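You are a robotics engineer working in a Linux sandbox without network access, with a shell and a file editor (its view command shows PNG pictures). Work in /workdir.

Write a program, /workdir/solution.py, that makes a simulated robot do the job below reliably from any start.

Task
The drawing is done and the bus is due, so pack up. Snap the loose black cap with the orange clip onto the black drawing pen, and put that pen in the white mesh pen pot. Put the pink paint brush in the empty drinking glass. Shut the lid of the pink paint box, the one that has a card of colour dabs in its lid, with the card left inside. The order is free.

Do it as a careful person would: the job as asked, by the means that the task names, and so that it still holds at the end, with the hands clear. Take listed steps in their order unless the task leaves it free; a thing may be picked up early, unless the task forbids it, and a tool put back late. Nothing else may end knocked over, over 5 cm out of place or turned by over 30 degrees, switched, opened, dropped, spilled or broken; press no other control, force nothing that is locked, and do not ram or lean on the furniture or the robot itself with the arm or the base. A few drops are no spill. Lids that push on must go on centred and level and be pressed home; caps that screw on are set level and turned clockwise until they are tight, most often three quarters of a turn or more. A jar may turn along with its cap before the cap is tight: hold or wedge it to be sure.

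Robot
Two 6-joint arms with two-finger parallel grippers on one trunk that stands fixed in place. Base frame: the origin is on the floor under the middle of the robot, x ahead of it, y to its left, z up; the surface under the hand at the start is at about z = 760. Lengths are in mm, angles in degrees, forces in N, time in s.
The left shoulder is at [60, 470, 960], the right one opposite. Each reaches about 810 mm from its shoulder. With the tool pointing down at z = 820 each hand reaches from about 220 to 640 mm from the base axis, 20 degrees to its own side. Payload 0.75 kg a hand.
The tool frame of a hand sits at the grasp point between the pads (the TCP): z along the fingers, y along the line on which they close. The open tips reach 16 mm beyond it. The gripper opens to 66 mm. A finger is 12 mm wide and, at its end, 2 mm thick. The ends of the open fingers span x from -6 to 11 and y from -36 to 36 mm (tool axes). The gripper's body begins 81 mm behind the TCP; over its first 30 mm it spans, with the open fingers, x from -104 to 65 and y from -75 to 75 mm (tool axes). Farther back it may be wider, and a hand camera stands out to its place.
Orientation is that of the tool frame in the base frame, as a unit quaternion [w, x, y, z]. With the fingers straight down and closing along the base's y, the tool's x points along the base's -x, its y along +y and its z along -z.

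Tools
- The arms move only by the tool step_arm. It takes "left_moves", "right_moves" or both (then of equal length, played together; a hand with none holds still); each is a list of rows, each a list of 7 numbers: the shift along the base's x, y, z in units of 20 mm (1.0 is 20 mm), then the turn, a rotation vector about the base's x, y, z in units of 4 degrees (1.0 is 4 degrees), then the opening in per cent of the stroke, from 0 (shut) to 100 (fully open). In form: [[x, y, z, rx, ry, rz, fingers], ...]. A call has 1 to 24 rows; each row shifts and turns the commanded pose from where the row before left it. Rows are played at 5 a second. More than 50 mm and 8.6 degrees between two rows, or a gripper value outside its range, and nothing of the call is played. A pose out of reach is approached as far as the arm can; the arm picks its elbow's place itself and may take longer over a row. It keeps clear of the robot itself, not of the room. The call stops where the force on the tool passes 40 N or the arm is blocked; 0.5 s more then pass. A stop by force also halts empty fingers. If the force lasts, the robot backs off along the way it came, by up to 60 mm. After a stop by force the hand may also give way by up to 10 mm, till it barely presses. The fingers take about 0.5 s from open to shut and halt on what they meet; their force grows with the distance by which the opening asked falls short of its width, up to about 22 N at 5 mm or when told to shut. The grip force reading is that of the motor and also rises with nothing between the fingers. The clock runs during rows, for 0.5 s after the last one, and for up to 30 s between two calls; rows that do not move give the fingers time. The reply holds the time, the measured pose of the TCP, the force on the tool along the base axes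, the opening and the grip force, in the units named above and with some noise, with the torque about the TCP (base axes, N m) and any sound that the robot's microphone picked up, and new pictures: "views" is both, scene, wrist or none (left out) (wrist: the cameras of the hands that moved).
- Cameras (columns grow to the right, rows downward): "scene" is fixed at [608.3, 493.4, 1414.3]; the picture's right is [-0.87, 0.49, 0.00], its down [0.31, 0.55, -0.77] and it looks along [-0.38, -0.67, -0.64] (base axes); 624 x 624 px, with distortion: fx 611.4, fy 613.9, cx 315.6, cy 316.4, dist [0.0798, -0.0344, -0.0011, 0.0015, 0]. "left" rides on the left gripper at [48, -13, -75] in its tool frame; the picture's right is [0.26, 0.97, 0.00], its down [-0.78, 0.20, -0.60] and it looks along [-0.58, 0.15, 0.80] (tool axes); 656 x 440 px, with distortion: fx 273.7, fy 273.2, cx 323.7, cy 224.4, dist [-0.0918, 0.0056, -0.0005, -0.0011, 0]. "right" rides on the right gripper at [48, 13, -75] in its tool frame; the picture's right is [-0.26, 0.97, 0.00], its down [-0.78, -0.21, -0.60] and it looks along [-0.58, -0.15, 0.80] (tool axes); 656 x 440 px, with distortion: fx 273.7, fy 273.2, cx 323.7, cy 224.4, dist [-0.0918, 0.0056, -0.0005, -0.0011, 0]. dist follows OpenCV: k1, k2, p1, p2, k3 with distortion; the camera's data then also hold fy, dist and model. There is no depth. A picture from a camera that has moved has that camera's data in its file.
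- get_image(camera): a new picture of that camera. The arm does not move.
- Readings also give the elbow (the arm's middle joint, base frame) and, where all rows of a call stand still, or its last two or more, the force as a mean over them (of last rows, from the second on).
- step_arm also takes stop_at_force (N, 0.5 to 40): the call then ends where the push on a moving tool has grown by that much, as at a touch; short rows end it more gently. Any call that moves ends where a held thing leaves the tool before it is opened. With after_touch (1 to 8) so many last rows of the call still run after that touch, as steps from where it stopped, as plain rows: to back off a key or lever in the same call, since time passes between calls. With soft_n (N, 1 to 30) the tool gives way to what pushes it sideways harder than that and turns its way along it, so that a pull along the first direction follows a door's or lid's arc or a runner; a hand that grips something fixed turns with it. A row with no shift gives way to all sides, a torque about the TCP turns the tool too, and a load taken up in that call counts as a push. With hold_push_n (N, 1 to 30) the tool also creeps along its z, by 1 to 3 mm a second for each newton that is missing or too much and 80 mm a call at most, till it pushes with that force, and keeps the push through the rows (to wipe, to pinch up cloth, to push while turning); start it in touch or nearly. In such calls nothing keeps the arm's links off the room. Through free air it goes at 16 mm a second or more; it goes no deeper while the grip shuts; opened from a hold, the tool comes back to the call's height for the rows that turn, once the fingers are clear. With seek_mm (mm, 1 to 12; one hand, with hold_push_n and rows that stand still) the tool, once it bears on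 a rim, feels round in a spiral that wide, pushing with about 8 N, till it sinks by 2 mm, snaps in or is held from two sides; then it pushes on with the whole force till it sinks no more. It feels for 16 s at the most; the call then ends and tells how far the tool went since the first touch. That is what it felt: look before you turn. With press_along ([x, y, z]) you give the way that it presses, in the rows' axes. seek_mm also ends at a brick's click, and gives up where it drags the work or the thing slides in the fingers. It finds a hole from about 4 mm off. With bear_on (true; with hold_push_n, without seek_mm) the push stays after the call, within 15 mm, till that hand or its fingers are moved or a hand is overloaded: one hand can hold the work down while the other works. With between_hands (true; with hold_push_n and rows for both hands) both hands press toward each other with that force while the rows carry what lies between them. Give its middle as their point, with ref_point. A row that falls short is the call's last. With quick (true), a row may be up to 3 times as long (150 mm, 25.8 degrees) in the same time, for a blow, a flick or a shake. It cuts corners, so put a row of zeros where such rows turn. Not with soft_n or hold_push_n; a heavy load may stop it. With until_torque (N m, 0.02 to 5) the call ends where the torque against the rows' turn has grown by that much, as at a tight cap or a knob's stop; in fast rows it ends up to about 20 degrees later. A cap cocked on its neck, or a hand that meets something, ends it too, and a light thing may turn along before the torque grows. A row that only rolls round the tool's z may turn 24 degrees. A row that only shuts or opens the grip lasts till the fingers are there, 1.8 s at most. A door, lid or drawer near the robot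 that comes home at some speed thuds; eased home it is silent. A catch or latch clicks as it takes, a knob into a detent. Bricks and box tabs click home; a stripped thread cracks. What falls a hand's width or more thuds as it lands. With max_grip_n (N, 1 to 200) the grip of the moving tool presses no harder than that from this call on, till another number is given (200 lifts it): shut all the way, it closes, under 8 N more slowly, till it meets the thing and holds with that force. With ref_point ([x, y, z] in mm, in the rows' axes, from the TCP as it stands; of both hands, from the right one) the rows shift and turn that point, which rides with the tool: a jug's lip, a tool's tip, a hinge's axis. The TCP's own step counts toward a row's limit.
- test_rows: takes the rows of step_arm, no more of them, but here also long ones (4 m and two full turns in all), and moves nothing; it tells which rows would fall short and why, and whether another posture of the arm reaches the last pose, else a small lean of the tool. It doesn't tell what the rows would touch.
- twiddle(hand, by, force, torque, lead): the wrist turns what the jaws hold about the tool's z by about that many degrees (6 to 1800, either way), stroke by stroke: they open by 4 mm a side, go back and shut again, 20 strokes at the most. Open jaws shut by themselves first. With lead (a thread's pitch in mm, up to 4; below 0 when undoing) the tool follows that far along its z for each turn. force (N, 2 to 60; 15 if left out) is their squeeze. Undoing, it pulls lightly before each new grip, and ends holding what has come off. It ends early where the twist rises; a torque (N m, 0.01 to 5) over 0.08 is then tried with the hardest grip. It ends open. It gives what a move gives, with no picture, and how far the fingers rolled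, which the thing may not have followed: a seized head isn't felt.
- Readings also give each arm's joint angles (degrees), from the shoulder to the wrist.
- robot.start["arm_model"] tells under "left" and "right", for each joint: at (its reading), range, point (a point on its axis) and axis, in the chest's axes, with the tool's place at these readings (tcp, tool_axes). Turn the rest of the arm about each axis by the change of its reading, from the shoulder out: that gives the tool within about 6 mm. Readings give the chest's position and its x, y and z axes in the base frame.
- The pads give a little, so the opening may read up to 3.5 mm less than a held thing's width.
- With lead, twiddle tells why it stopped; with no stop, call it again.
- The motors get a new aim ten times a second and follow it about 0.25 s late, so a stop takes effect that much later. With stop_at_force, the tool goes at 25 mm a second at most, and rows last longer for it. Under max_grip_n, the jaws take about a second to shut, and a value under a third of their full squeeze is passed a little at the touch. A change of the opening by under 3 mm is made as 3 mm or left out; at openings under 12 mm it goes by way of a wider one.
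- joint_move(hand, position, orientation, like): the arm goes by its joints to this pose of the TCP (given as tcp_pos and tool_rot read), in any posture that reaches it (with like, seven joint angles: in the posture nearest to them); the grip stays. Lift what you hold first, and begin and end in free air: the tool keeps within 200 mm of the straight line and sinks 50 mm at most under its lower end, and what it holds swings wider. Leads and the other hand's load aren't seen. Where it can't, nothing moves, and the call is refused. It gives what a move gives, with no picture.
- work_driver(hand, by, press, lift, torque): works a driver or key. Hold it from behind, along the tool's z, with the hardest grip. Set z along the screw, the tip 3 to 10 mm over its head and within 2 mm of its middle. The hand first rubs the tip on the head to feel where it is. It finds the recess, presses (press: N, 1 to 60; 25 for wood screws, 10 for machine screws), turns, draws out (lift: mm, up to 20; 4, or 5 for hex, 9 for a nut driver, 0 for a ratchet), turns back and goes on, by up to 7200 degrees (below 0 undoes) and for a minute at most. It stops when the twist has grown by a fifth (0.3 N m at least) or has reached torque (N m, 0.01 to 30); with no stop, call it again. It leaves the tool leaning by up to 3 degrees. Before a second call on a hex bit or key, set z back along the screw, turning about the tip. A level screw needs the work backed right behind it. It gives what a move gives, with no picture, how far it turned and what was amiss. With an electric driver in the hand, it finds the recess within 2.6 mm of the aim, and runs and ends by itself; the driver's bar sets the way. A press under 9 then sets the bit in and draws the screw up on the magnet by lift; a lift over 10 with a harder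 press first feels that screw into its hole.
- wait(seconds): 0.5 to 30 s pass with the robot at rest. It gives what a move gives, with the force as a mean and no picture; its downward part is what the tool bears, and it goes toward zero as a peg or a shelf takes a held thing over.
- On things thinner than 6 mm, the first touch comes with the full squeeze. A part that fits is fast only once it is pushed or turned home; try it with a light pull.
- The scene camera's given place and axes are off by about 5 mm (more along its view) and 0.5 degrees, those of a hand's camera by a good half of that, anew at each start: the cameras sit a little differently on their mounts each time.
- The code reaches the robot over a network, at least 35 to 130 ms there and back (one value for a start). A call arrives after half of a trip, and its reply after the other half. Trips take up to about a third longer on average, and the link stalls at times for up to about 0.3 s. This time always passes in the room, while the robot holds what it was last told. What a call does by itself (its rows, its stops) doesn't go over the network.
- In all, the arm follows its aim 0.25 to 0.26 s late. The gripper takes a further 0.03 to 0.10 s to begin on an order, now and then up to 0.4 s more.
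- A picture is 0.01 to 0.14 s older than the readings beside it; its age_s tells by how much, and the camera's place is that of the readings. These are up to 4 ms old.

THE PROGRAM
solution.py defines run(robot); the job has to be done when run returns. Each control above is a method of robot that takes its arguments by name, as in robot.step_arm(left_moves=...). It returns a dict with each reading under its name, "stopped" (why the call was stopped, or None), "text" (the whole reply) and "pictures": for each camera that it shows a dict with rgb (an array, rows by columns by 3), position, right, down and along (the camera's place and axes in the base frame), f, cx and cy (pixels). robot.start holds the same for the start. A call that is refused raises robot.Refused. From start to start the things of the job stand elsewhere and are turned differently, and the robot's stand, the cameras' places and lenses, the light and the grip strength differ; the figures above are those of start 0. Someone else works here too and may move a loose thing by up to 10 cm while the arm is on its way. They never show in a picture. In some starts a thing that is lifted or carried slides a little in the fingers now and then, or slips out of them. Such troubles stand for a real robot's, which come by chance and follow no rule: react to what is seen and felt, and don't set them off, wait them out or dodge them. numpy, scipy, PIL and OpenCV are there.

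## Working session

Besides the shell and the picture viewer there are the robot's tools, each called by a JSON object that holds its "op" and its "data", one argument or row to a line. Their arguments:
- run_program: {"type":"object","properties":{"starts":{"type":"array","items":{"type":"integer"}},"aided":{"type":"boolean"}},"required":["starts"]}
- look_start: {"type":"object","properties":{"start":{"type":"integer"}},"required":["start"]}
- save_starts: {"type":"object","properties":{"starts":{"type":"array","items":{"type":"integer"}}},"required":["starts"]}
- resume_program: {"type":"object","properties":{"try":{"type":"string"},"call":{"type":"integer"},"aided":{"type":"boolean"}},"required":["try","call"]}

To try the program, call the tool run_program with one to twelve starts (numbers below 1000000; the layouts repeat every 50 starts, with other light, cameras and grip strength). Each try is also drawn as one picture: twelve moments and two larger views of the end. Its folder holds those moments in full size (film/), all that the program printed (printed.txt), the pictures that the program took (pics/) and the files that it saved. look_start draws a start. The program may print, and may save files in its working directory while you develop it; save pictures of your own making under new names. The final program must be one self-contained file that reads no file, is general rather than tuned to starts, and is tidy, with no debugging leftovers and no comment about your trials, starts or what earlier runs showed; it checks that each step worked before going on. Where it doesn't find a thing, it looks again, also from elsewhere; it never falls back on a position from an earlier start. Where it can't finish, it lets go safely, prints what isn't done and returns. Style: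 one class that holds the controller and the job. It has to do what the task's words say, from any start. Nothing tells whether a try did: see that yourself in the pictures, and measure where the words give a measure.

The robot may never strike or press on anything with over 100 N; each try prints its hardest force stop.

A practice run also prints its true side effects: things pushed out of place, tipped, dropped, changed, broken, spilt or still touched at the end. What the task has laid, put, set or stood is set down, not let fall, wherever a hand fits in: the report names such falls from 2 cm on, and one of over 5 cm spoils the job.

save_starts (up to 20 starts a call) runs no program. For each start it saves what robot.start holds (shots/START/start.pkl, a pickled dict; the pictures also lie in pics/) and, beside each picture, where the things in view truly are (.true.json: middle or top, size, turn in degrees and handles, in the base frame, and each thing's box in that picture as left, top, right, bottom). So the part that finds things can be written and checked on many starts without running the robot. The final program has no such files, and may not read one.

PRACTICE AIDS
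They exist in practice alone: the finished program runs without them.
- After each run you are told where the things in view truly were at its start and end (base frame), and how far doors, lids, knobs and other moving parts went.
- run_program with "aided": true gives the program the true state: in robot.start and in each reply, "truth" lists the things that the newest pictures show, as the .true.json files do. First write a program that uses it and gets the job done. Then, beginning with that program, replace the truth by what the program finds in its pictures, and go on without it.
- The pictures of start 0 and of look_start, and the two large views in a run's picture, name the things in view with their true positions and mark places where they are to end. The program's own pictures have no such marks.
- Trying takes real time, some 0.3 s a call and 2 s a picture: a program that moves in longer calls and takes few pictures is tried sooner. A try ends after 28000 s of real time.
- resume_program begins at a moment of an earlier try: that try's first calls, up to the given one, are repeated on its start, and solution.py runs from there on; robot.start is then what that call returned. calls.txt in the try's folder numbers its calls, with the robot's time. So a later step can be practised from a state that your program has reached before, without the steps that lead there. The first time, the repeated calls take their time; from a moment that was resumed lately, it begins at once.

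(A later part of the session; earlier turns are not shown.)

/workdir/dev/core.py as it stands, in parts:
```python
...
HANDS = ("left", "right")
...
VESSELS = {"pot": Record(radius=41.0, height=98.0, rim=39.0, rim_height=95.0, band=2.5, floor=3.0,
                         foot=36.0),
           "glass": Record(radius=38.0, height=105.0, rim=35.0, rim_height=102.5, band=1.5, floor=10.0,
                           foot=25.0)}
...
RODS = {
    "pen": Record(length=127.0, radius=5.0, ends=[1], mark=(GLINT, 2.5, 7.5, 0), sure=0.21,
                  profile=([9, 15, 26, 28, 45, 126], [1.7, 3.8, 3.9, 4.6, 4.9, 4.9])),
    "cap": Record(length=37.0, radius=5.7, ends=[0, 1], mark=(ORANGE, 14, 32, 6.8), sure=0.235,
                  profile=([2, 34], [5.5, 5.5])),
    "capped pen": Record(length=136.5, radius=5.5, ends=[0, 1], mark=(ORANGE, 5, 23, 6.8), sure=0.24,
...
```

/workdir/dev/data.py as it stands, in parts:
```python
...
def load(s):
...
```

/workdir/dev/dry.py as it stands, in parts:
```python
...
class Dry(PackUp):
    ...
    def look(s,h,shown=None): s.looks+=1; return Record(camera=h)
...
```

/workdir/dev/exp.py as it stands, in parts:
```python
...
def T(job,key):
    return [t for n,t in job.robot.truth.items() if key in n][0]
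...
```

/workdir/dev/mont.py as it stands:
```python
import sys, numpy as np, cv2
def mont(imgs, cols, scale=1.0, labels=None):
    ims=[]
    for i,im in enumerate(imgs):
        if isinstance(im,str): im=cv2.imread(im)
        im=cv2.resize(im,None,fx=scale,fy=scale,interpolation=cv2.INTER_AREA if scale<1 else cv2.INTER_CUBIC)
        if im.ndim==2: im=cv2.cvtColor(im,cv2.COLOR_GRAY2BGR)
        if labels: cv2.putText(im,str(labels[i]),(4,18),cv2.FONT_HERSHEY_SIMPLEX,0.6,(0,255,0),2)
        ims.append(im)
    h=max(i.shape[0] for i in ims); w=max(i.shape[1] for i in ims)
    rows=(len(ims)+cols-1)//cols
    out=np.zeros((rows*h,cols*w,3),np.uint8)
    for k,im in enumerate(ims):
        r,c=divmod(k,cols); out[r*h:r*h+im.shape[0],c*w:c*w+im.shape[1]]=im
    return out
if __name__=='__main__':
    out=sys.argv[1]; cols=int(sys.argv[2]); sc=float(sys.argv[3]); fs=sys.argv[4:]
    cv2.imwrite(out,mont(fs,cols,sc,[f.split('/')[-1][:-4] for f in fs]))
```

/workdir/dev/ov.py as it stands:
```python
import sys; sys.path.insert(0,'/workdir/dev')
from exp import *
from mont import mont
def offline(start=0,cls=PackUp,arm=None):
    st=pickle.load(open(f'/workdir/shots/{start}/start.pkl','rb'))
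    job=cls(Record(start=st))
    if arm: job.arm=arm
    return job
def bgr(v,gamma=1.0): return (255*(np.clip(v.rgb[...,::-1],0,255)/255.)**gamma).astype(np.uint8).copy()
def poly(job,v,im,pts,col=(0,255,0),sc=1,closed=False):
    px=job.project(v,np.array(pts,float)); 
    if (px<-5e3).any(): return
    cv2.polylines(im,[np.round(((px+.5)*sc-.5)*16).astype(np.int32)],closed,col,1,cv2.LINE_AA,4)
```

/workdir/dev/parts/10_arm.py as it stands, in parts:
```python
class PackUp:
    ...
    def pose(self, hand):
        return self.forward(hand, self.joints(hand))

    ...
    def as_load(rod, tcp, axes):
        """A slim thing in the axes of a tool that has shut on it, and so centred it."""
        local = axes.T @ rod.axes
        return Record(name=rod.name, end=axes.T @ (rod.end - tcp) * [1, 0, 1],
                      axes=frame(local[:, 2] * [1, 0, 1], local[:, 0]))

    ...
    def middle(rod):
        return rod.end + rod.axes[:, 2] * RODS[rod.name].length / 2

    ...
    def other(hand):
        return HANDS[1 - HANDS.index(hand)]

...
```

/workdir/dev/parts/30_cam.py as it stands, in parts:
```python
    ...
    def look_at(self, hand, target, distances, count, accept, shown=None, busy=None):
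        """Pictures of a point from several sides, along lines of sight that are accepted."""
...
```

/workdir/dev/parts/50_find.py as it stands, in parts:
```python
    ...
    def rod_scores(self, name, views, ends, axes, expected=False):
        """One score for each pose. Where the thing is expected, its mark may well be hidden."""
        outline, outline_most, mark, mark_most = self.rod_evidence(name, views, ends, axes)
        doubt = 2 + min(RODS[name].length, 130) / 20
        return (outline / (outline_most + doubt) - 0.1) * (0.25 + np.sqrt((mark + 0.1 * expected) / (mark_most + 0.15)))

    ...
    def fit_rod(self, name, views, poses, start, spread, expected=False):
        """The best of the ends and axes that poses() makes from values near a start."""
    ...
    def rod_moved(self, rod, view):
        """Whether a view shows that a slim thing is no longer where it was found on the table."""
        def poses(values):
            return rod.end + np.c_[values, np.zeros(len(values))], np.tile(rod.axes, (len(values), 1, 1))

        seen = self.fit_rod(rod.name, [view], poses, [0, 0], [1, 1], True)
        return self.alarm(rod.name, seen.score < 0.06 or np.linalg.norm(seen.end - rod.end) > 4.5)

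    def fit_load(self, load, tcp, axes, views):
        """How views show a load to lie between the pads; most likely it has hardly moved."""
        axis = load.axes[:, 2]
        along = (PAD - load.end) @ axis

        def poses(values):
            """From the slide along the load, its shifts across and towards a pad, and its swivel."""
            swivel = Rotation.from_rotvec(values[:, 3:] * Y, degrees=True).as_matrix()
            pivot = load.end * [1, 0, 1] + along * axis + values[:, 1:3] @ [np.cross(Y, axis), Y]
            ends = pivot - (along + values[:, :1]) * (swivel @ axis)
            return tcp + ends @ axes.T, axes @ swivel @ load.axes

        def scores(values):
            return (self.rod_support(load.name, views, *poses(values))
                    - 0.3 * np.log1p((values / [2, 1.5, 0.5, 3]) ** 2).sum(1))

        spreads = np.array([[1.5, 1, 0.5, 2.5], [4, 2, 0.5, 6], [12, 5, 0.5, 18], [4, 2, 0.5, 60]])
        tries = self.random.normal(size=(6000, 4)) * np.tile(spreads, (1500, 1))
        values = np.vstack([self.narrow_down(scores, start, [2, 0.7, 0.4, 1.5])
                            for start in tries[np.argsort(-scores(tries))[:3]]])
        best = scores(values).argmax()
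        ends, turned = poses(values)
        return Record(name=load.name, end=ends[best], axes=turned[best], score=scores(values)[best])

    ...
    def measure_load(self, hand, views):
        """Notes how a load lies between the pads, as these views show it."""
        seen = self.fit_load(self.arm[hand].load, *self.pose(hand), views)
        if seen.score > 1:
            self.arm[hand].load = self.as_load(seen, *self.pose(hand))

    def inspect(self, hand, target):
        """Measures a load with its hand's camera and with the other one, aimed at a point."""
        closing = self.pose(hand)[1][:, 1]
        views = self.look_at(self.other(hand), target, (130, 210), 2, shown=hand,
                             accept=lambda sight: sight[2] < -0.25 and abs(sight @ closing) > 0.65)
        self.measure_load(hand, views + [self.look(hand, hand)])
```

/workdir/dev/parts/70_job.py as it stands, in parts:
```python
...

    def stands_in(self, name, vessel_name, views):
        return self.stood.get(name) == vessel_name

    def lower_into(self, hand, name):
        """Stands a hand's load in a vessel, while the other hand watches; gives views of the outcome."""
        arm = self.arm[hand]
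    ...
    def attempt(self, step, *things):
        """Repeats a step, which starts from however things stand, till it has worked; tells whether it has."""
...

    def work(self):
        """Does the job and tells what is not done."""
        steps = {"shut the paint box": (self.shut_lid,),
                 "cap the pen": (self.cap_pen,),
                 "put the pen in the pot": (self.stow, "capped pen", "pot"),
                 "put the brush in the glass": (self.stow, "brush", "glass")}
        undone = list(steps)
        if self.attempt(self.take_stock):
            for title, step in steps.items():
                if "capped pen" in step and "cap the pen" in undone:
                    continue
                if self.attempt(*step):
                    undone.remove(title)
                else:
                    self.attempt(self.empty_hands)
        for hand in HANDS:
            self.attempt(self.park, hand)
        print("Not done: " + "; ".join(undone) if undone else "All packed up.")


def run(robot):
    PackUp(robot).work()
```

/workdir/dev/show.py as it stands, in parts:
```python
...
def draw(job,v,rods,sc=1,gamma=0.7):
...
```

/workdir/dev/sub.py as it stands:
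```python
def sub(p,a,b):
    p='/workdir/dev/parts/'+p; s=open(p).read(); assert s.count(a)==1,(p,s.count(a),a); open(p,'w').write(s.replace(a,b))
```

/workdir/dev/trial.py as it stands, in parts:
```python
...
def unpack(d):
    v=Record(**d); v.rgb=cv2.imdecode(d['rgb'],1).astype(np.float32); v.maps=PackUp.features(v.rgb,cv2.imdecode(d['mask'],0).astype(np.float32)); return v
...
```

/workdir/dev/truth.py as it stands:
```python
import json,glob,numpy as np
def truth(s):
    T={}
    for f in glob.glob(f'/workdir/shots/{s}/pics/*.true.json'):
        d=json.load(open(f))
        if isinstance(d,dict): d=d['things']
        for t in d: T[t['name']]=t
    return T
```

```bash
cd /workdir/dev; cat trial.py dry.py show.py build.sh exp.py; cat ../solution.py
```

```text
"""Logging subclass for aided trials: compares what the program finds with the truth."""
from exp import *
import core
KEY={'pen':'drawing pen','cap':'pen cap','brush':'round paint','capped pen':'drawing pen','pot':'pen pot','glass':'drinking'}
def pack(v):
    d=dict(vars(v)); d['rgb']=cv2.imencode('.png',v.rgb.astype(np.uint8))[1]; d['mask']=cv2.imencode('.png',v.maps[...,SEEN].astype(np.uint8))[1]; del d['maps']; return d
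def unpack(d):
    v=Record(**d); v.rgb=cv2.imdecode(d['rgb'],1).astype(np.float32); v.maps=PackUp.features(v.rgb,cv2.imdecode(d['mask'],0).astype(np.float32)); return v
class Trial(getattr(core,'PackUp')):
    gauge=None; recent=None; count=0
    def tr(s,name):
        t=[t for n,t in s.robot.truth.items() if KEY.get(name,name) in n]; return t[0] if t else None
    def w(s,p): return s.gauge[0]+turn(Z,s.gauge[1])@(np.array(p,float)-s.gauge[2])
    def err(s,rod):
        t=s.tr(rod.name)
        if not t or not s.gauge: return ''
        m=rod.end+rod.axes[:,2]*73 if rod.name=='capped pen' else s.middle(rod)
        tilt=angle_between(rod.axes[:,2],Z); tilt=min(tilt,180-tilt)
        return 'err %s tilt %.0f/%s'%(np.round(m-s.w(t['centre']),1),90-tilt if rod.name=='brush' else tilt,t['tilt'])
    def say(s,*a): log('%d t%.0f'%(s.robot.n,s.state['t']),*a)
    def keep(s,tag,**k):
        s.count+=1; t={n:(s.w(s.tr(n)['centre']) if s.gauge else None,s.tr(n)['yaw'],s.tr(n)['tilt']) for n in KEY if s.tr(n)}
        pickle.dump(dict(views=[pack(v) for v in s.recent or []],truth=t,box=s.box,lane=s.lane,vessels=s.vessels,**k),open('v%02d_%s.pkl'%(s.count,tag.replace(' ','')),'wb')); s.recent=[]
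    def look(s,*a,**k):
        v=super().look(*a,**k); s.watch(); s.recent=(s.recent or [])+[v]; return v
    def calibrate(s):
        r=super().calibrate(); lid=s.tr('box lid')
        if lid: s.gauge=(s.box.place.copy(),s.box.yaw,np.array(lid['pivot'])-[60,80,22])
        s.say('box',s.box.place,round(s.box.yaw,1),s.box.lid); s.recent=[]; return r
    def take_stock(s):
        super().take_stock(); s.recent=[]; s.say('stock',*['%s %.2f'%(n,r.score) for n,r in {**s.vessels,**s.rods}.items()])
    def find_rod(s,name):
        s.recent=[]
        try: r=super().find_rod(name)
        except Trouble: s.keep('lost_'+name); raise
        if s.recent: s.say('found',name,'%.2f'%r.score,s.err(r),len(s.recent),'views'); s.keep('find_'+name,rod=r)
        return r
    def find_vessel(s,name):
        s.recent=[]
        v=super().find_vessel(name); r=s.vessels[name]; t=s.tr(name); s.say('found',name,'%.2f'%r.score,t and s.gauge and np.round((r.place-s.w(t['centre']))[:2],1),len(s.recent),'views'); s.keep('find_'+name); return v
    def fit_rod(s,*a,**k):
        s.fitted=super().fit_rod(*a,**k); return s.fitted
    def rod_moved(s,rod,view):
        r=super().rod_moved(rod,view); s.say('  hover moved',r,'%.2f'%s.fitted.score,np.round(s.fitted.end-rod.end,1)); s.keep('hover_'+rod.name,rod=rod); return r
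    def locate_vessel(s,*a):
        r=super().locate_vessel(*a); s.located=getattr(s,'located',[])[-1:]+[r]; return r
    def vessel_moved(s,name,views):
        r=super().vessel_moved(name,views)
        if views and (r or s.located[0].seen>.3): s.say('    check',name,bool(r),''.join(v.camera[0] for v in views),'here %.2f seen %.1f around %.2f seen %.1f'%(s.located[0].score,s.located[0].seen,s.located[1].score,s.located[1].seen))
        return r
    def box_pose(s,g):
        r=super().box_pose(g)
        if s.gauge: s.say('    box seen',np.round(r[0]-s.box.place,1),'%.1f'%(r[1]-s.box.yaw),len(g.pans),'pans')
        return r
    def watch_over(s,plan,target,*a):
        v=super().watch_over(plan,target,*a); s.say('  watcher',[(x.camera,round(np.linalg.norm(x.place-target)),round(90-angle_between(x.place-target,Z))) for x in v]); return v
    def stands_in(s,name,vn,views):
        r=super().stands_in(name,vn,views)
        if s.stood.get(name): s.say('  stands in',r,'%.2f'%getattr(s,'standing',-1)); s.recent=views; s.keep('in_'+vn,name=name)
        return r
    def set_down(s,h): s.say('  set down',h,s.arm[h].load.name); super().set_down(h)
    def push_cap_on(s,h,c):
        s.pushing=h
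        try: super().push_cap_on(h,c)
        finally: s.pushing=None
    pushing=None
    def load_text(s,h):
        l=s.arm[h].load; a=l.axes[:,2]; al=(PAD-l.end)@a
        return 'along %.1f off %.1f slant %.1f'%(al,(l.end-PAD)@np.cross(Y,a)*-np.sign(a[0]),-np.degrees(np.arctan2(a[0],a[2])))
    def pick(s,rod,plan):
        s.say('  pick',rod.name,plan.hand,np.round(plan.values,1),'score %.0f'%plan.score,np.round(plan.postures[-1])); super().pick(rod,plan)
        s.say('  picked',s.load_text(plan.hand),'width',s.state[plan.hand+'_grip_width'])
    places=None; inhand=None
    def command(s,h,aims,**k):
        try: return super().command(h,aims,**k)
        finally:
            s.watch()
            if 'hold_push_n' in k and all(a.load for a in s.arm.values()):
                pen=s.held(s.other(h)); s.say('    push',k['hold_push_n'],k.get('seek_mm'),np.round((s.held(h).end-pen.end)@pen.axes,1))
    def watch(s):
        if not s.gauge: return
        if s.places is None: s.places={}; s.inhand={}
        now={t['name']:t for t in s.robot.last.get('truth') or []}
        for n,key in [*KEY.items(),('box','new paint box lid')]:
            t=[t for m,t in now.items() if key in m]
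            if not t or n=='capped pen': continue
            t=t[0]; c=s.w(t.get('pivot',t['centre'])); hs=[h for h in HANDS if s.arm[h].load and n in s.arm[h].load.name]
            if hs:
                s.places.pop(n,None); tcp,ax=s.pose(hs[0]); p=ax.T@(c-tcp); old=s.inhand.get((n,hs[0]))
                if old is None: s.inhand[n,hs[0]]=p
                elif np.linalg.norm(p-old)>3.5: s.say('    ~ SLID',n,hs[0],np.round(p-old,1),'down is',np.round(-ax[2],1)); s.inhand[n,hs[0]]=p
            else:
                for h in HANDS: s.inhand.pop((n,h),None)
                old=s.places.setdefault(n,c)
                if np.linalg.norm(c-old)>3: s.say('    ~ MOVED',n,np.round(c-old),'to',t['centre'],t.get('tilt')); s.places[n]=c
    def grip(s,h,o,**k):
        w=super().grip(h,o,**k); t1,a=s.pose(h); z=(t1+a@[2.3,0,16])[2]-TABLE
        if o==0 and z<20: s.say('    grip',h,w,'tip z %.1f'%z)
        return w
    def fit_load(s,*a): s.seen=super().fit_load(*a); return s.seen
    def measure_load(s,h,views):
        s.recent=list(views); text=s.load_text(h); load=s.arm[h].load; super().measure_load(h,views); tcp,ax=s.pose(h); before=Record(name=load.name,end=tcp+ax@load.end,axes=ax@load.axes)
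        s.say('  inspect',before.name,'%.1f'%s.seen.score,len(s.recent),'| was',text,s.err(before),'| now',s.load_text(h),s.err(s.held(h)))
        s.keep('inspect_'+before.name,rod=s.held(h),before=before,pose=s.pose(h),load=load)
    def plan_meeting(s,*a):
        t0=time.process_time(); p=super().plan_meeting(*a); s.say('  meeting',p and (round(p.score),np.round(p.values[:7]))); return p
    def plan_stow(s,h,l,n,like=None):
        p=super().plan_stow(h,l,n,like)
        if l is s.arm[h].load: s.say('  plan_stow',h,p and (round(p.score),np.round(p.values)))
        return p
    def let_go(s,h,**k):
        l=s.arm[h].load; show=l and not k
        if show: r=s.held(h); s.say('  let go',h,l.name,s.tr(l.name) and s.tr(l.name).get('foot_top_z'),s.err(r))
        super().let_go(h,**k)
    def attempt(s,step,*a):
        def logged(*a):
            try: step(*a)
            except (Trouble,s.robot.Refused) as e: s.say('TROUBLE',step.__name__,*a,':',repr(e)); raise
        ok=super().attempt(logged,*a); s.recent=[]
        if step.__name__!='park' or not ok: s.say('DONE' if ok else 'FAILED',step.__name__,*a); save_state(s,step.__name__+''.join(a).replace(' ','')+'.state')
        return ok
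"""Kinematic dry run: no physics, truth instead of vision."""
from ov import *
from truth import truth
import exp
class Dry(PackUp):
    verbose=True
    def setup(s,start):
        s.T=truth(start); s.state=dict(s.state); s.out=[]; s.rows=0; s.looks=0
        g=lambda k:([t for n,t in s.T.items() if k in n] or [None])[0]
        lid=g('box lid'); s.box=Record(place=np.array(lid['pivot'])-[60,80,22],yaw=0.,lid=112.7); x,y,_=s.box.place; s.lane=Record(front=x-60,left=y+210,right=y-640)
        for n,k in (('pot','pen pot'),('glass','drinking')): s.vessels[n]=Record(place=np.r_[g(k)['centre'][:2],TABLE],score=1)
        def lying(n,c,yaw): a=heading(yaw); return Record(name=n,end=np.r_[c[:2],TABLE+RODS[n].radius]-a*RODS[n].length/2,axes=frame(a,-Z),score=1,sure=False)
        s.rods['pen']=lying('pen',g('drawing pen')['centre'],90); b=g('round paint'); s.rods['brush']=lying('brush',b['centre'],b['yaw'])
        s.rods['cap']=Record(name='cap',end=s.box.place+[-10,-101,0],axes=frame(Z,-Y),score=1,sure=False)
        for h in HANDS: s.park(h)
        return s
    def say(s,*a): s.out.append(' '.join(map(str,a)))
    def follow(s,h,path,**k): s.arm[h].read=np.array(path[-1]); s.arm[h].aim=s.arm[h].read.copy(); s.rows+=len(path); return True
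    def command(s,h,aims,**k):
        if 'hold_push_n' in k:
            tcp,ax=s.pose(h); s.follow(h,[s.inverse(h,tcp+23*np.array(k['press_along']),ax)]); s.heard+='snap'
        return True
    def relax(s,h): pass
    def settle(s,*a,**k): pass
    def press(s,*a): s.heard+='click'; return True
    def grip(s,h,o,**k): s.arm[h].opening=o; s.state[h+'_grip_width']=o or 8; return o or 8
    def look(s,h,shown=None): s.looks+=1; return Record(camera=h)
    def sight_pans(s,v,t=0): return None
    def vessel_moved(s,n,v): return False
    def watch_over(s,plan,target,*a):
        v=super().watch_over(plan,target,*a); h=s.other(plan.hand); c=s.hand_camera(h,s.arm[h].read)[0]; s.say('  watcher',h,v and (round(np.linalg.norm(c-target)),round(90-angle_between(c-target,Z)))); s.blind+=not v; return v
    blind=0
    def locate_rod(s,n,views,*a): s.say('  find',n,[v.camera[0] for v in views]); return [Record(**{**vars(s.rods[n]),'score':1})]
    def locate_vessel(s,n,views,*a): s.say('  find',n,[v.camera[0] for v in views]); return s.vessels[n]
    def rod_moved(s,*a): return False
    def fit_load(s,load,tcp,axes,views): s.say('  inspect',load.name,len(views)); return Record(name=load.name,end=tcp+axes@load.end,axes=axes@load.axes,score=9)
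    def pick(s,rod,plan): s.say('  pick',rod.name,plan.hand,np.round(plan.values,1),'score %.0f'%plan.score,np.round(plan.postures[-1])); super().pick(rod,plan)
    def plan_meeting(s,*a):
        t0=time.process_time(); p=super().plan_meeting(*a); s.say('  meeting',a[0],a[3],p and (round(p.score),np.round(p.values[:7]),np.round(p.holder.postures[0]),np.round(p.mover.postures[1])),'%.1fs'%(time.process_time()-t0)); return p
    def plan_stow(s,h,l,n,like=None):
        p=super().plan_stow(h,l,n,like)
        if l is s.arm[h].load: s.say('  plan_stow',h,n,p and (round(p.score),np.round(p.values),np.round(p.postures[1])))
        return p
def one(start):
    t0=time.process_time(); job=offline(start,Dry).setup(start); res='OK'
    try: job.shut_lid(); job.cap_pen(); job.stow('capped pen','pot'); job.stow('brush','glass')
    except Trouble as e: res='TROUBLE '+str(e)
    except Exception: res=traceback.format_exc()
    return '%d box %s: %s  blind %d rows %d looks %d cpu %.0f'%(start,job.box.place[:2],res,job.blind,job.rows,job.looks,time.process_time()-t0),job.out
if __name__=='__main__':
    from multiprocessing import Pool
    v=sys.argv[1]=='v'; starts=list(map(int,sys.argv[2:])) or range(30)
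    for head,out in Pool(2).imap(one,starts):
        print(head,flush=True)
        if v: print('\n'.join(out))
        elif 'OK' not in head: print('\n'.join(out[-2:]))
"""show.py out.png scale file.pkl...: the kept views with the fitted rod and the mask's edge drawn in"""
from ov import *
from trial import unpack
def draw(job,v,rods,sc=1,gamma=0.7):
    im=bgr(v,gamma)
    if sc!=1: im=cv2.resize(im,None,fx=sc,fy=sc,interpolation=cv2.INTER_CUBIC)
    m=cv2.resize(v.maps[...,SEEN].astype(np.uint8),None,fx=sc,fy=sc,interpolation=0)
    im[cv2.morphologyEx(m,cv2.MORPH_GRADIENT,np.ones((2,2)))>0]=(255,120,0)
    for rod,col in rods:
        k=RODS[rod.name]; st,r=k.profile; a=rod.axes[:,2]; ac=unit(np.cross(a,rod.end-v.place))
        for side in (-1,1): poly(job,v,im,[rod.end+s*a+side*(q+0.0)*ac for s,q in zip(st,r)],col,sc)
        poly(job,v,im,[rod.end-2*ac,rod.end+2*ac],col,sc)
    return im
if __name__=='__main__':
    job=offline(0); ims=[]
    for f in sys.argv[3:]:
        d=pickle.load(open(f,'rb'))
        for v in d['views'][-3:]:
            v=unpack(v); ims.append(draw(job,v,[(d[k],c) for k,c in (('rod',(0,255,0)),) if k in d]))
    cv2.imwrite(sys.argv[1],mont(ims,3 if len(ims)>4 else 2,float(sys.argv[2])))
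#!/bin/bash
cd /workdir/dev; cat parts/*.py > core.py; python3 -c "import core"
import sys, pickle, time, traceback; sys.path.insert(0,'/workdir/dev')
from core import *
np.set_printoptions(precision=2,suppress=True,linewidth=160)
LOG=None
def log(*a):
    global LOG
    if LOG is None: LOG=open('out.txt','w')
    print(*a,file=LOG,flush=True)
class Spy:
    """wraps the robot: counts calls, logs sounds and stops"""
    def __init__(s,robot): s.r=robot; s.start=robot.start; s.Refused=robot.Refused; s.n=0; s.truth={}; s.note(robot.start)
    def note(s,d):
        for t in d.get('truth') or []: s.truth[t['name']]=t
    def __getattr__(s,name):
        f=getattr(s.r,name)
        def g(**k):
            try: d=f(**k)
            except s.Refused as e: log('  [refused',name,str(e)[:200],']'); raise
            s.n+=1; s.note(d); s.last=d
            ex=[l for l in d['text'].split('\n') if not l.startswith(('t:','left_','right_','chest','right joints','left joints','stops so','truth','hardest press'))]
            if ex and name!='get_image': log('  [call',s.n,'t',d.get('t'),']',' | '.join(ex)[:300])
            return d
        return g
def T(job,key):
    return [t for n,t in job.robot.truth.items() if key in n][0]
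def truth_world(job):
    lid=T(job,'box lid'); job.box=Record(place=np.array(lid['pivot'])-[60,80,22],yaw=0.,lid=lid['now'])
    for n,k,r,h in (('pot','pen pot',41,98),('glass','drinking glass',38,105)):
        job.things[n]=Record(place=np.r_[T(job,k)['centre'][:2],TABLE],radius=r,height=h)
    job.lane=Record(front=job.box.place[0]-60,left=job.box.place[1]+210,right=job.box.place[1]-640)
    job.things['cap']=Record(place=job.box.place+[-10,-101,0],radius=7,height=37)
def dump(obj,name):
    def strip(o):
        if isinstance(o,Record):
            d=dict(vars(o))
            if 'rgb' in d: d['rgb']=d['rgb'].astype(np.uint8)
            return Record(**{k:strip(v) for k,v in d.items()})
        if isinstance(o,(list,tuple)): return [strip(x) for x in o]
        if isinstance(o,dict): return {k:strip(v) for k,v in o.items()}
        return o
    pickle.dump(strip(obj),open(name,'wb'))
def save_state(job,name):
    pickle.dump({k:v for k,v in vars(job).items() if k not in('robot','state')},open(name,'wb'))
    log('state saved at call',job.robot.n,'t',job.state['t'])
def load_state(cls,robot,name):
    job=cls.__new__(cls); vars(job).update(pickle.load(open(name,'rb'))); job.robot=Spy(robot); job.note(job.robot.wait(seconds=0.5))
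    return job
import sys; sys.path.insert(0,'/workdir/dev')
from trial import *
def run(robot):
    Trial(Spy(robot)).work()
```

```bash
cd /workdir/dev; export OMP_NUM_THREADS=1; ./build.sh; (python3 dry.py q > /tmp/dry.txt 2>&1 &); ls ../runs/030_*/; cat ../runs/030_start2/out.txt | cut -c1-220
```

```text
../runs/030_start0/:
calls.txt
cap_pen.state
empty_hands.state
film
film.png
out.txt
pics
printed.txt
shut_lid.state
solution.py
stowbrushglass.state
stowcappedpenpot.state
take_stock.state
v01_find_cap.pkl
v02_find_pen.pkl
v03_hover_pen.pkl
v04_hover_cap.pkl
v05_inspect_pen.pkl
v06_find_pot.pkl
v07_inspect_cappedpen.pkl
v08_find_pot.pkl
v09_inspect_cappedpen.pkl
v10_find_pot.pkl
v11_inspect_cappedpen.pkl
v12_find_pot.pkl
v13_inspect_cappedpen.pkl
v14_find_pot.pkl
v15_inspect_cappedpen.pkl
v16_find_pot.pkl
v17_inspect_cappedpen.pkl
v18_find_pot.pkl
v19_inspect_cappedpen.pkl
v20_find_pot.pkl
v21_inspect_cappedpen.pkl
v22_find_glass.pkl
v23_find_brush.pkl
v24_hover_brush.pkl
v25_find_glass.pkl
v26_find_glass.pkl
v27_hover_brush.pkl
v28_inspect_brush.pkl
v29_in_glass.pkl

../runs/030_start16/:
calls.txt
cap_pen.state
film
film.png
out.txt
pics
printed.txt
shut_lid.state
solution.py
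stowbrushglass.state
stowcappedpenpot.state
take_stock.state
v01_find_cap.pkl
v02_find_pen.pkl
v03_hover_pen.pkl
v04_inspect_pen.pkl
v05_hover_cap.pkl
v06_find_cap.pkl
v07_find_pen.pkl
v08_hover_pen.pkl
v09_hover_cap.pkl
v10_inspect_pen.pkl
v11_find_glass.pkl
v12_hover_cap.pkl
v13_inspect_pen.pkl
v14_find_pot.pkl
v15_inspect_cappedpen.pkl
v16_find_pot.pkl
v17_inspect_cappedpen.pkl
v18_in_pot.pkl
v19_find_glass.pkl
v20_find_glass.pkl
v21_find_brush.pkl
v22_hover_brush.pkl
v23_inspect_brush.pkl
v24_in_glass.pkl

../runs/030_start2/:
calls.txt
cap_pen.state
film
film.png
out.txt
pics
printed.txt
shut_lid.state
solution.py
stowbrushglass.state
stowcappedpenpot.state
take_stock.state
v01_find_cap.pkl
v02_find_pen.pkl
v03_hover_pen.pkl
v04_inspect_pen.pkl
v05_hover_cap.pkl
v06_find_cap.pkl
v07_find_glass.pkl
v08_hover_pen.pkl
v09_hover_cap.pkl
v10_inspect_pen.pkl
v11_find_pot.pkl
v12_inspect_cappedpen.pkl
v13_find_pot.pkl
v14_inspect_cappedpen.pkl
v15_in_pot.pkl
v16_find_glass.pkl
v17_find_glass.pkl
v18_hover_brush.pkl
v19_inspect_brush.pkl
v20_in_glass.pkl
62 t116 box [397.06 229.58 760.  ] -0.4 113.5
95 t166 stock pot 0.36 glass 0.37 brush 0.63 pen 0.28 cap 0.30
95 t166 DONE take_stock
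state saved at call 95 t 166.4
99 t181   watcher [('right', 319, 32)]
99 t181     box seen [ 0.2 -0.4  0. ] 0.1 14 pans
103 t188     box seen [0.1 0.3 0. ] 0.1 15 pans
  [call 111 t 206.1 ] heard: click
113 t208 DONE shut_lid
state saved at call 113 t 208.3
125 t230     check pot False lll here 0.27 seen 0.9 around 0.27 seen 0.9
125 t230 found cap 0.39 err [2.1 1.4 0.5] tilt 0/0 3 views
135 t249     check pot False lll here 0.32 seen 2.3 around 0.32 seen 2.3
135 t249     check glass False lll here 0.25 seen 1.8 around 0.27 seen 0.3
135 t249 found pen 0.23 err [1.6 1.1 0. ] tilt 90/90 3 views
135 t249   pick pen left [ 0.5  1.   0.8 -0.2 -0.3] score 32 [ 35.  47.  77.  30.  46. 104.]
139 t255   hover moved False 0.34 [-0.5 -2.4  0. ]
141 t259     grip left 8.4 tip z 1.8
143 t261   picked along 106.3 off 5.2 slant 115.4 width 8.4
143 t261   meeting (91, array([395., -27., 838., 110., 122., -42.,  12.]))
156 t309   inspect pen 19.3 3 | was along 106.3 off 5.2 slant 115.4 err [ 1.7  2.2 -0.4] tilt 58/58 | now along 106.9 off 5.7 slant 114.8 err [ 1.9  1.7 -0.1] tilt 58/58
166 t324   pick cap left [0.1 0.  1.  0.  1. ] score 29 [ 51.  44.  77. -12.  71. 138.]
173 t346   hover moved False 0.36 [-1.7 -0.5  0. ]
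178 t352     grip left 10.9 tip z 15.2
180 t354   picked along 23.9 off 0.1 slant 163.7 width 10.9
180 t354   meeting None
180 t354   set down left cap
184 t385   let go left cap [760.0, 797.0] err [ 1.9 -0.8 -0.4] tilt 0/1
187 t388   set down right pen
190 t403   let go right pen [765.0, 778.0] err [ 1.  -0.   0.1] tilt 85/89
193 t407 TROUBLE cap_pen : Trouble('the hands cannot meet to cap the pen')
205 t428     check pot False lll here 0.21 seen 2.3 around 0.21 seen 2.3
205 t428     check glass False lll here 0.20 seen 1.0 around 0.20 seen 0.2
205 t428 found cap 0.32 err [ 0.3 -0.6  0.5] tilt 0/0 3 views
217 t458     check pot False lll here 0.16 seen 0.7 around 0.19 seen 0.8
217 t458     check glass True lll here 0.13 seen 2.0 around 0.16 seen 0.2
229 t482 found glass 0.39 [4.2 1.1] 3 views
229 t482   pick pen right [ 0.1  0.2  0.3 -0.  -0.4] score 29 [ 52.  50.  71.  24.  31. -41.]
235 t493   hover moved False 0.39 [-0.2  0.8  0. ]
237 t496     grip right 8.5 tip z 3.7
238 t497     ~ MOVED pen [-1.  3.  0.] to [413.0, 64.0, 765.0] 90
239 t499   picked along 53.3 off 6.4 slant 57.1 width 8.5
239 t499   pick cap left [0.3 0.8 0.9 0.1 0.2] score 38 [ 42.  33.  98.  23.  38. -64.]
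245 t512   hover moved False 0.25 [ 1.4 -0.3  0. ]
252 t519     grip left 10.8 tip z 15.2
254 t521   picked along 23.9 off -0.4 slant 162.0 width 10.8
254 t521   meeting (82, array([ 391.,   42.,  785., -122.,  173.,   37.,   -1.]))
267 t568   inspect pen 6.8 3 | was along 53.3 off 6.4 slant 57.1 err [0.3 0.  1.2] tilt 6/7 | now along 54.7 off 7.1 slant 57.8 err [0.9 0.4 2.4] tilt 7/7
  [call 274 t 592.5 ] the left tool went since the first touch: [0.0, -3.5, -11.8] | stopped in row 2 (left hand): it sank and bears again, or is held from two sides; the commanded pose is now the measured one
274 t592     push 12 4 [ 1.  -0.5 28.9]
275 t595     push 12 None [ 1.  -0.  29.6]
  [call 276 t 597.6 ] heard: snap
276 t598     push 17 None [ 1.3  0.2 30.1]
278 t601 DONE cap_pen
state saved at call 278 t 600.9
280 t604     ~ SLID pen left [-54.8   4.4 -12.4] down is [ 0.5 -0.   0.9]
292 t625 found pot 0.49 [ 0.3 -0.2] 3 views
292 t625   plan_stow left (45, array([ 134.,   17., -177.]))
292 t625   plan_stow left (45, array([157.,  17., 180.]))
296 t646   watcher [('right', 212, 50)]
302 t655     check pot False rl here 0.48 seen 1.7 around 0.48 seen 1.7
302 t655   inspect capped pen 1.2 2 | was along 13.1 off -0.4 slant -18.0 err [-32.4  16.6 -42. ] tilt 17/77 | now along 14.5 off 0.4 slant 38.9 err [ 3.6  1.1 -1.5] tilt 74/77
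302 t655   plan_stow left None
302 t655 TROUBLE stow capped pen pot : Trouble('the capped pen has turned in the fingers')
314 t684 found pot 0.46 [1.8 1.3] 3 views
314 t684   plan_stow left (45, array([112.,  17., -10.]))
314 t684   plan_stow left (45, array([136.,  17.,  49.]))
318 t704   watcher [('right', 265, 48)]
320 t713     ~ SLID cap left [-1.7  3.5 -1.2] down is [-0.8 -0.2  0.6]
324 t716     check pot False rl here 0.33 seen 1.0 around 0.33 seen 1.0
324 t716   inspect capped pen 6.1 2 | was along 14.5 off 0.4 slant 38.9 err [ 2.5  1.3 -2.3] tilt 17/15 | now along 16.3 off 4.0 slant 41.6 err [ 3.1  1.7 -0.5] tilt 15/15
324 t716   plan_stow left (44, array([134.,  15.,  43.]))
325 t717     ~ SLID pen left [-0.7  3.7 -1.4] down is [-0.8 -0.2  0.6]
330 t725     check pot False rl here 0.44 seen 1.0 around 0.45 seen 1.0
330 t725   let go left capped pen [764.0, 889.0] err [3.2 0.9 0.2] tilt 15/14
333 t729     ~ MOVED pen [10. -6. -5.] to [544.0, 15.0, 819.0] 34
333 t729     ~ MOVED cap [ 2. -2. -9.] to [519.0, 32.0, 865.0] 34
337 t731   stands in True -1.00
337 t731 DONE stow capped pen pot
state saved at call 337 t 730.8
349 t753 found glass 0.42 [4.2 1.1] 3 views
360 t777     check glass True rrr here 0.10 seen 1.4 around 0.19 seen 0.2
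372 t804 found glass 0.42 [ 2.7 -0.4] 3 views
372 t804   pick brush right [ 0.3  0.   0.  -8.7 -0.7] score 24 [ 54.  50.  66. -11.  59.   7.]
377 t818   hover moved False 0.43 [0.7 1.6 0. ]
379 t822     grip right 5.7 tip z 1.5
381 t824   picked along 120.3 off 7.6 slant 84.8 width 5.7
381 t824   plan_stow right (45, array([76., 17.,  3.]))
386 t838   watcher [('left', 263, 40)]
392 t847     check glass False lr here 0.36 seen 1.0 around 0.36 seen 1.0
392 t847   inspect brush 16.8 2 | was along 120.3 off 7.6 slant 84.8 err [2.6 0.5 1.1] tilt 73/74 | now along 120.7 off 7.8 slant 85.6 err [2.6 1.  0.6] tilt 74/74
392 t847   plan_stow right (45, array([72., 17.,  8.]))
399 t857     check glass False lr here 0.20 seen 1.3 around 0.30 seen 0.3
399 t857   let go right brush [770.0, 954.0] err [ 2.3  0.8 -0. ] tilt 73/74
406 t862   stands in True -1.00
406 t862 DONE stow brush glass
state saved at call 406 t 862.5
```

View /workdir/start0/pics/000_scene.png

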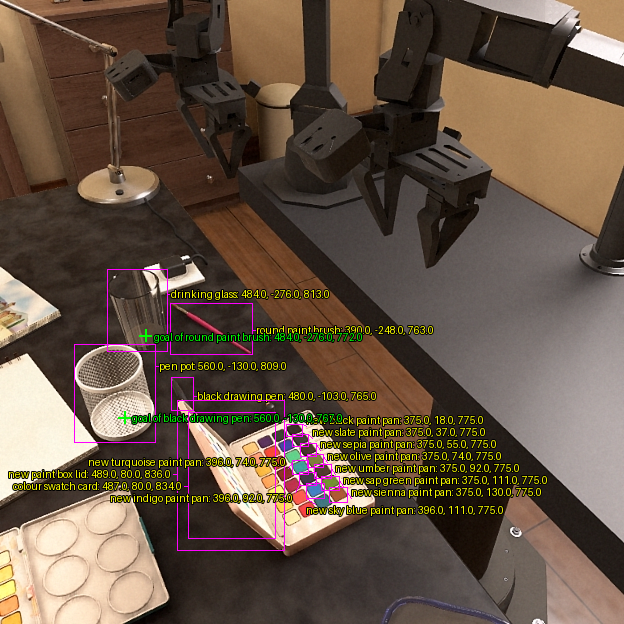

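```bash
cd /workdir/dev; export OMP_NUM_THREADS=1; python3 show.py ../view/a.png 0.8 ../runs/030_start2/v15_in_pot.pkl ../runs/030_start16/v18_in_pot.pkl ../runs/030_start2/v20_in_glass.pkl ../runs/030_start16/v24_in_glass.pkl ../runs/030_start0/v29_in_glass.pkl; cat ov.py
```

```text
import sys; sys.path.insert(0,'/workdir/dev')
from exp import *
from mont import mont
def offline(start=0,cls=PackUp,arm=None):
    st=pickle.load(open(f'/workdir/shots/{start}/start.pkl','rb'))
    job=cls(Record(start=st))
    if arm: job.arm=arm
    return job
def bgr(v,gamma=1.0): return (255*(np.clip(v.rgb[...,::-1],0,255)/255.)**gamma).astype(np.uint8).copy()
def poly(job,v,im,pts,col=(0,255,0),sc=1,closed=False):
    px=job.project(v,np.array(pts,float)); 
    if (px<-5e3).any(): return
    cv2.polylines(im,[np.round(((px+.5)*sc-.5)*16).astype(np.int32)],closed,col,1,cv2.LINE_AA,4)
```

View /workdir/view/a.png

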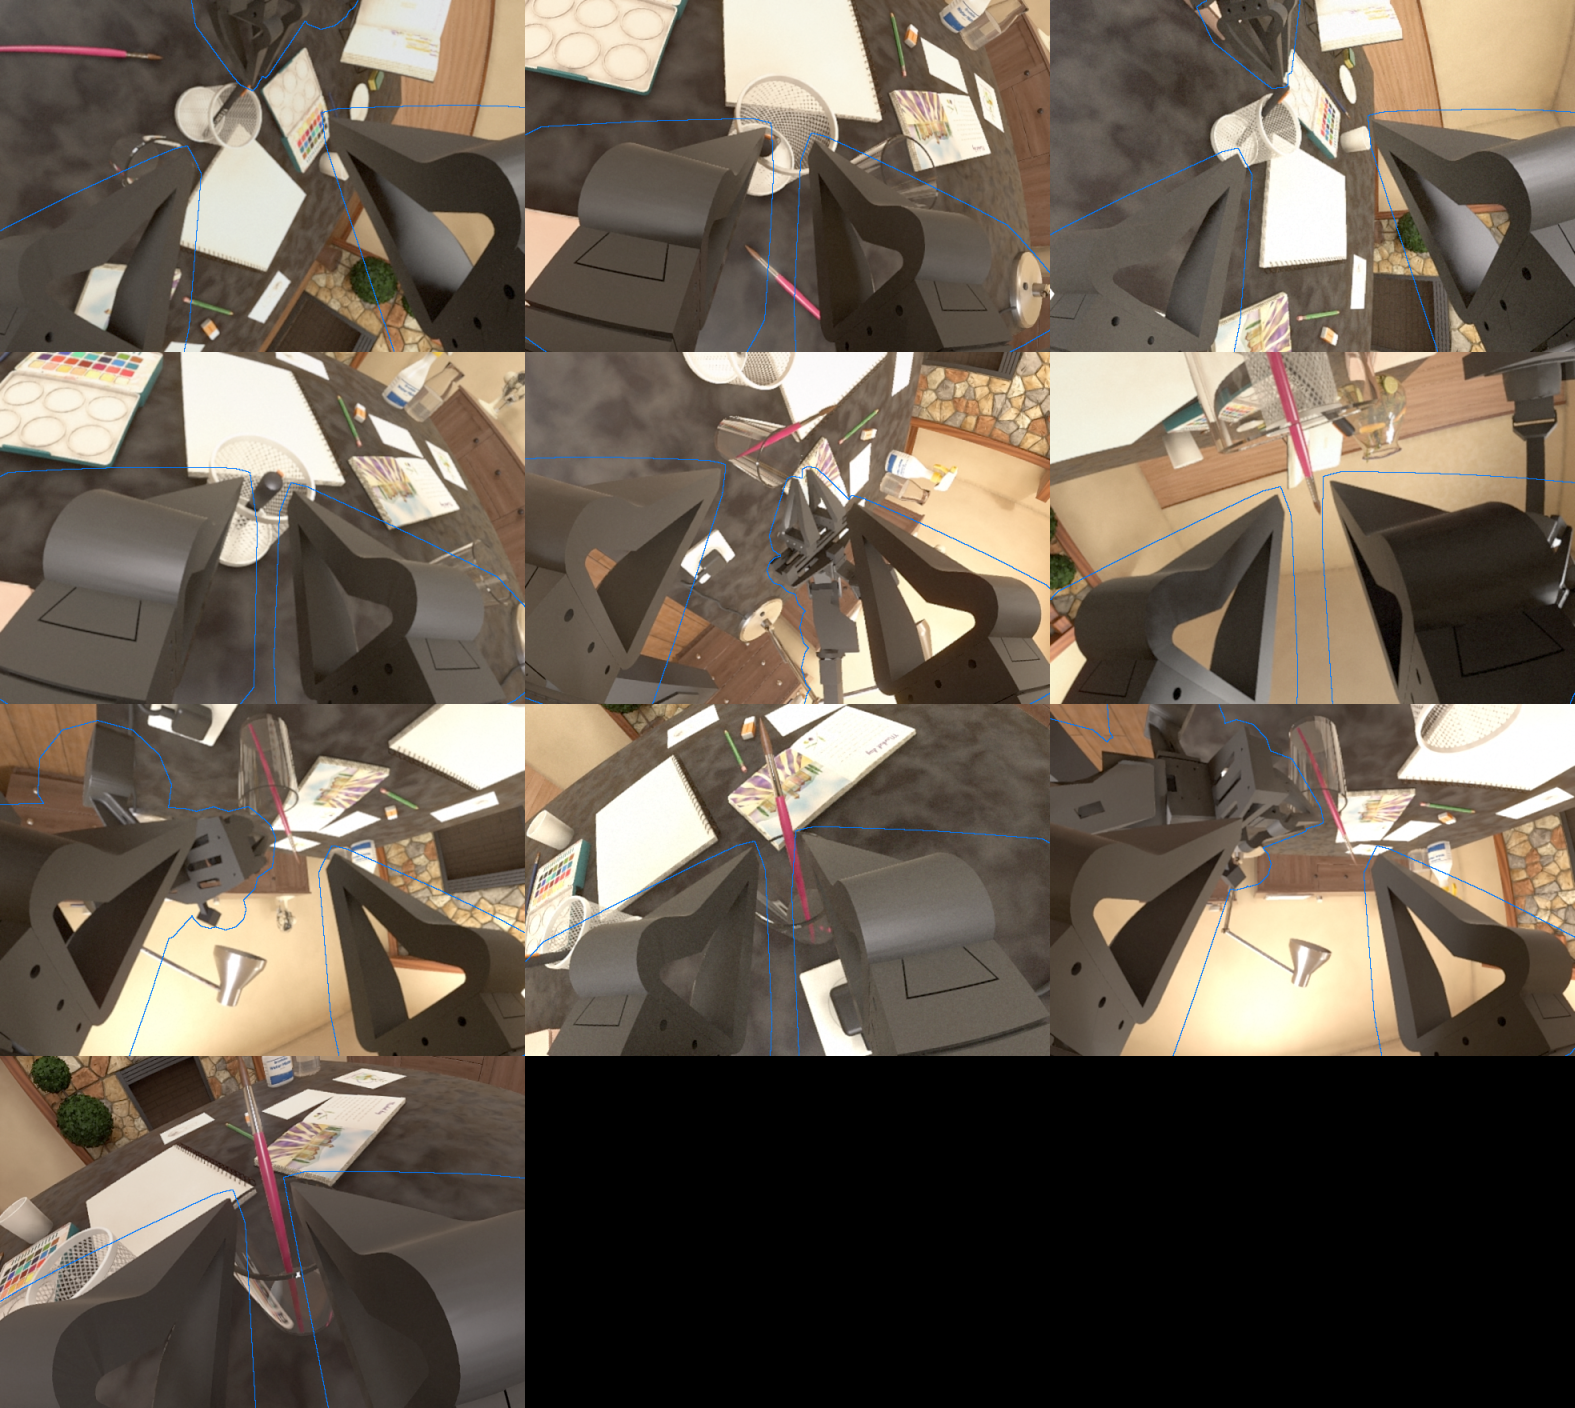

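```bash
cd /workdir/dev; export OMP_NUM_THREADS=1; python3 - <<'E'
from sub import sub
sub('70_job.py','''    def stands_in(self, name, vessel_name, views):
        return self.stood.get(name) == vessel_name
''','''    def stands_in(self, name, vessel_name, views):
        """Whether a slim thing has left a hand over a vessel and views show it inside."""
        return (self.stood.get(name) == vessel_name
                and self.fit_leaning(name, vessel_name, views).score > RODS[name].sure / 2)
''')
sub('50_find.py','''    def fit_load(self, load, tcp, axes, views):''','''    def fit_leaning(self, name, vessel_name, views):
        """The pose, either way up, in which views best show a slim thing to lean on a vessel's rim."""
        place, kind, rod = self.vessels[vessel_name].place, VESSELS[vessel_name], RODS[name]

        def poses(values):
            """From the bearing and the reach of its foot and of where it passes the rim, its roll and its way up."""
            foot, rim = (place + np.c_[reach * np.cos(angle), reach * np.sin(angle), np.full(len(values), height)]
                         for angle, reach, height in ((*values.T[:2], kind.floor + 2), (*values.T[2:4], kind.height)))
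            up = (rim - foot) / np.linalg.norm(rim - foot, axis=1, keepdims=True)
            flipped = values[:, 5:] < 0
            axis = np.where(flipped, -up, up)
            angles = np.c_[np.arctan2(axis[:, 1], axis[:, 0]), np.arccos(axis[:, 2]), values[:, 4]]
            return foot + flipped * rod.length * up, Rotation.from_euler("ZYZ", angles).as_matrix()

        tries = self.random.uniform([0, 0.6 * kind.foot, 2, kind.rim - 10, 0, -1],
                                    [2 * np.pi, kind.foot, 4.3, kind.rim - 3, 2 * np.pi, 1], (6000, 6))
        tries[:, 2] += tries[:, 0]
        starts = tries[np.argsort(-self.rod_scores(name, views, *poses(tries), True))[:3]]
        return max((self.fit_rod(name, views, poses, start, [0.1, 2, 0.05, 1.5, 0.5, 0], True) for start in starts),
                   key=lambda rod: rod.score)

    def fit_load(self, load, tcp, axes, views):''')
E
./build.sh
cat > t13.py <<'E'
from ov import *
from trial import unpack
from show import draw
import glob
job=offline(0); ims=[]
for f in sorted(sum((glob.glob(g) for g in sys.argv[1:]),[])):
    d=pickle.load(open(f,'rb')); vn='pot' if 'pot' in f else 'glass'; name='capped pen' if vn=='pot' else 'brush'
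    if vn not in d['vessels']: continue
    job.vessels=d['vessels']; job.box=d['box']; views=[unpack(v) for v in d['views'][-3:]]
    t0=time.process_time(); r=job.fit_leaning(name,vn,views); t=d['truth'].get(name)
    print(f[8:],len(views),'%.2f'%r.score,t and np.round(job.middle(r)-t[0]),'%.1fs'%(time.process_time()-t0),flush=True)
    if '_in_' in f: ims+=[draw(job,v,[(r,(0,255,0))]) for v in views]
if ims: cv2.imwrite('../view/a.png',mont(ims[-12:],3,0.8))
E
python3 t13.py '../runs/030_*/v*_in_*.pkl' '../runs/030_start2/v*find_[pg][ol]*.pkl' '../runs/030_start16/v*find_[pg][ol]*.pkl'; cat /tmp/dry.txt
```

```text
030_start0/v29_in_glass.pkl 2 0.27 [ 3. -1.  2.] 0.6s
030_start16/v11_find_glass.pkl 3 0.10 [ 120. -103.   89.] 0.7s
030_start16/v14_find_pot.pkl 3 -0.07 [179. -69.  39.] 0.9s
030_start16/v16_find_pot.pkl 3 -0.07 [204. -58.  28.] 0.7s
030_start16/v18_in_pot.pkl 2 0.21 [13. -8. -3.] 0.5s
030_start16/v19_find_glass.pkl 3 0.09 [115. -99.  96.] 0.7s
030_start16/v20_find_glass.pkl 3 0.07 [148. -61.  94.] 0.7s
030_start16/v24_in_glass.pkl 2 0.35 [ 3. -1. -1.] 0.5s
030_start2/v07_find_glass.pkl 3 0.10 [104. -41. 100.] 0.7s
030_start2/v11_find_pot.pkl 3 -0.07 [206. -59.  36.] 0.8s
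030_start2/v13_find_pot.pkl 3 -0.07 [  98. -174.   -5.] 0.8s
030_start2/v15_in_pot.pkl 2 0.27 [-3. 18.  6.] 0.5s
030_start2/v16_find_glass.pkl 3 0.14 [106. -26.  99.] 0.6s
030_start2/v17_find_glass.pkl 3 0.05 [133. -15.  93.] 0.6s
030_start2/v20_in_glass.pkl 2 0.41 [2. 3. 2.] 0.4s
```

```bash
cd /workdir/dev; export OMP_NUM_THREADS=1; python3 - <<'E'
from sub import sub
sub('70_job.py','RODS[name].sure / 2)','0.4 * RODS[name].sure)')
sub('50_find.py','''        """Notes how a load lies between the pads, as these views show it."""
        seen = self.fit_load(self.arm[hand].load, *self.pose(hand), views)
        if seen.score > 1:
            self.arm[hand].load = self.as_load(seen, *self.pose(hand))
''','''        """Notes how a load lies between the pads, as these views show it; tells whether they do so clearly."""
        seen = self.fit_load(self.arm[hand].load, *self.pose(hand), views)
        if seen.score > 0:
            self.arm[hand].load = self.as_load(seen, *self.pose(hand))
        return seen.score > 3
''')
sub('50_find.py','''        views = self.look_at(self.other(hand), target, (130, 210), 2, shown=hand,
                             accept=lambda sight: sight[2] < -0.25 and abs(sight @ closing) > 0.65)
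        self.measure_load(hand, views + [self.look(hand, hand)])
''','''        views = [self.look(hand, hand)]
        for distances, squareness in (((130, 210), 0.65), ((130, 300), 0.4)):
            views += self.look_at(self.other(hand), target, distances, 2, shown=hand,
                                  accept=lambda sight: sight[2] < -0.25 and abs(sight @ closing) > squareness)
            if self.measure_load(hand, views):
                break
''')
s=open('parts/70_job.py').read()
i=s.index('    def work(self):'); j=s.index('def run(robot)')
s=s[:i]+'''    def achieve(self, title, step, *things):
        """Does a part of the job, or else says so and puts down what the hands hold; tells which."""
        done = self.attempt(step, *things)
        if not done:
            print("Not done:", title)
            self.attempt(self.empty_hands)
        return done

    def work(self):
        if self.achieve("the whole job", self.take_stock):
            self.achieve("shutting the paint box", self.shut_lid)
            if self.achieve("capping the pen and putting it in the pot", self.cap_pen):
                self.achieve("putting the pen in the pot", self.stow, "capped pen", "pot")
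            self.achieve("putting the brush in the glass", self.stow, "brush", "glass")
        for hand in HANDS:
            self.attempt(self.park, hand)


'''+s[j:]+('' if s.endswith('\n') else '\n')
open('parts/70_job.py','w').write(s)
s=open('trial.py').read()
s=s.replace("load=s.arm[h].load; super().measure_load(h,views);","load=s.arm[h].load; clear=super().measure_load(h,views);").replace("pose=s.pose(h),load=load)\n","pose=s.pose(h),load=load); return clear\n")
s=s.replace("    def stands_in(s,","    def fit_leaning(s,*a):\n        r=super().fit_leaning(*a); s.standing=r.score; return r\n    def stands_in(s,")
open('trial.py','w').write(s)
s=open('dry.py').read()
s=s.replace("    def rod_moved(","    def fit_leaning(s,*a): return Record(score=1)\n    def rod_moved(")
open('dry.py','w').write(s)
E
./build.sh; sleep 400; cat /tmp/dry.txt
```

```text
0 box [400.  80.]: OK  blind 0 rows 1103 looks 40 cpu 63
1 box [450.  80.]: OK  blind 0 rows 1133 looks 40 cpu 63
2 box [400. 230.]: OK  blind 0 rows 1080 looks 40 cpu 67
3 box [400.  80.]: OK  blind 0 rows 1134 looks 40 cpu 61
4 box [400. 130.]: OK  blind 0 rows 1235 looks 40 cpu 64
5 box [450. 130.]: OK  blind 0 rows 1162 looks 40 cpu 61
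6 box [400. 130.]: OK  blind 0 rows 1276 looks 40 cpu 62
7 box [400. 130.]: OK  blind 0 rows 1263 looks 43 cpu 80
8 box [400.  80.]: TROUBLE no clear way for the right arm  blind 0 rows 701 looks 19 cpu 49
  inspect capped pen 3
  plan_stow right pot (45, array([62., 17.,  4.]), array([ 27.,  39.,  77.,  48.,  38., -71.]))
9 box [400. 130.]: TROUBLE no clear way for the right arm  blind 0 rows 750 looks 19 cpu 56
  inspect capped pen 3
  plan_stow right pot (45, array([  4.,  17., -22.]), array([ 45.,  38.,  82., -63.,  55.,  96.]))
10 box [400. 230.]: OK  blind 0 rows 1018 looks 37 cpu 53
11 box [450.  80.]: OK  blind 0 rows 1182 looks 40 cpu 61
12 box [400. 130.]: OK  blind 0 rows 1281 looks 40 cpu 69
13 box [450. 130.]: OK  blind 0 rows 1343 looks 40 cpu 65
```

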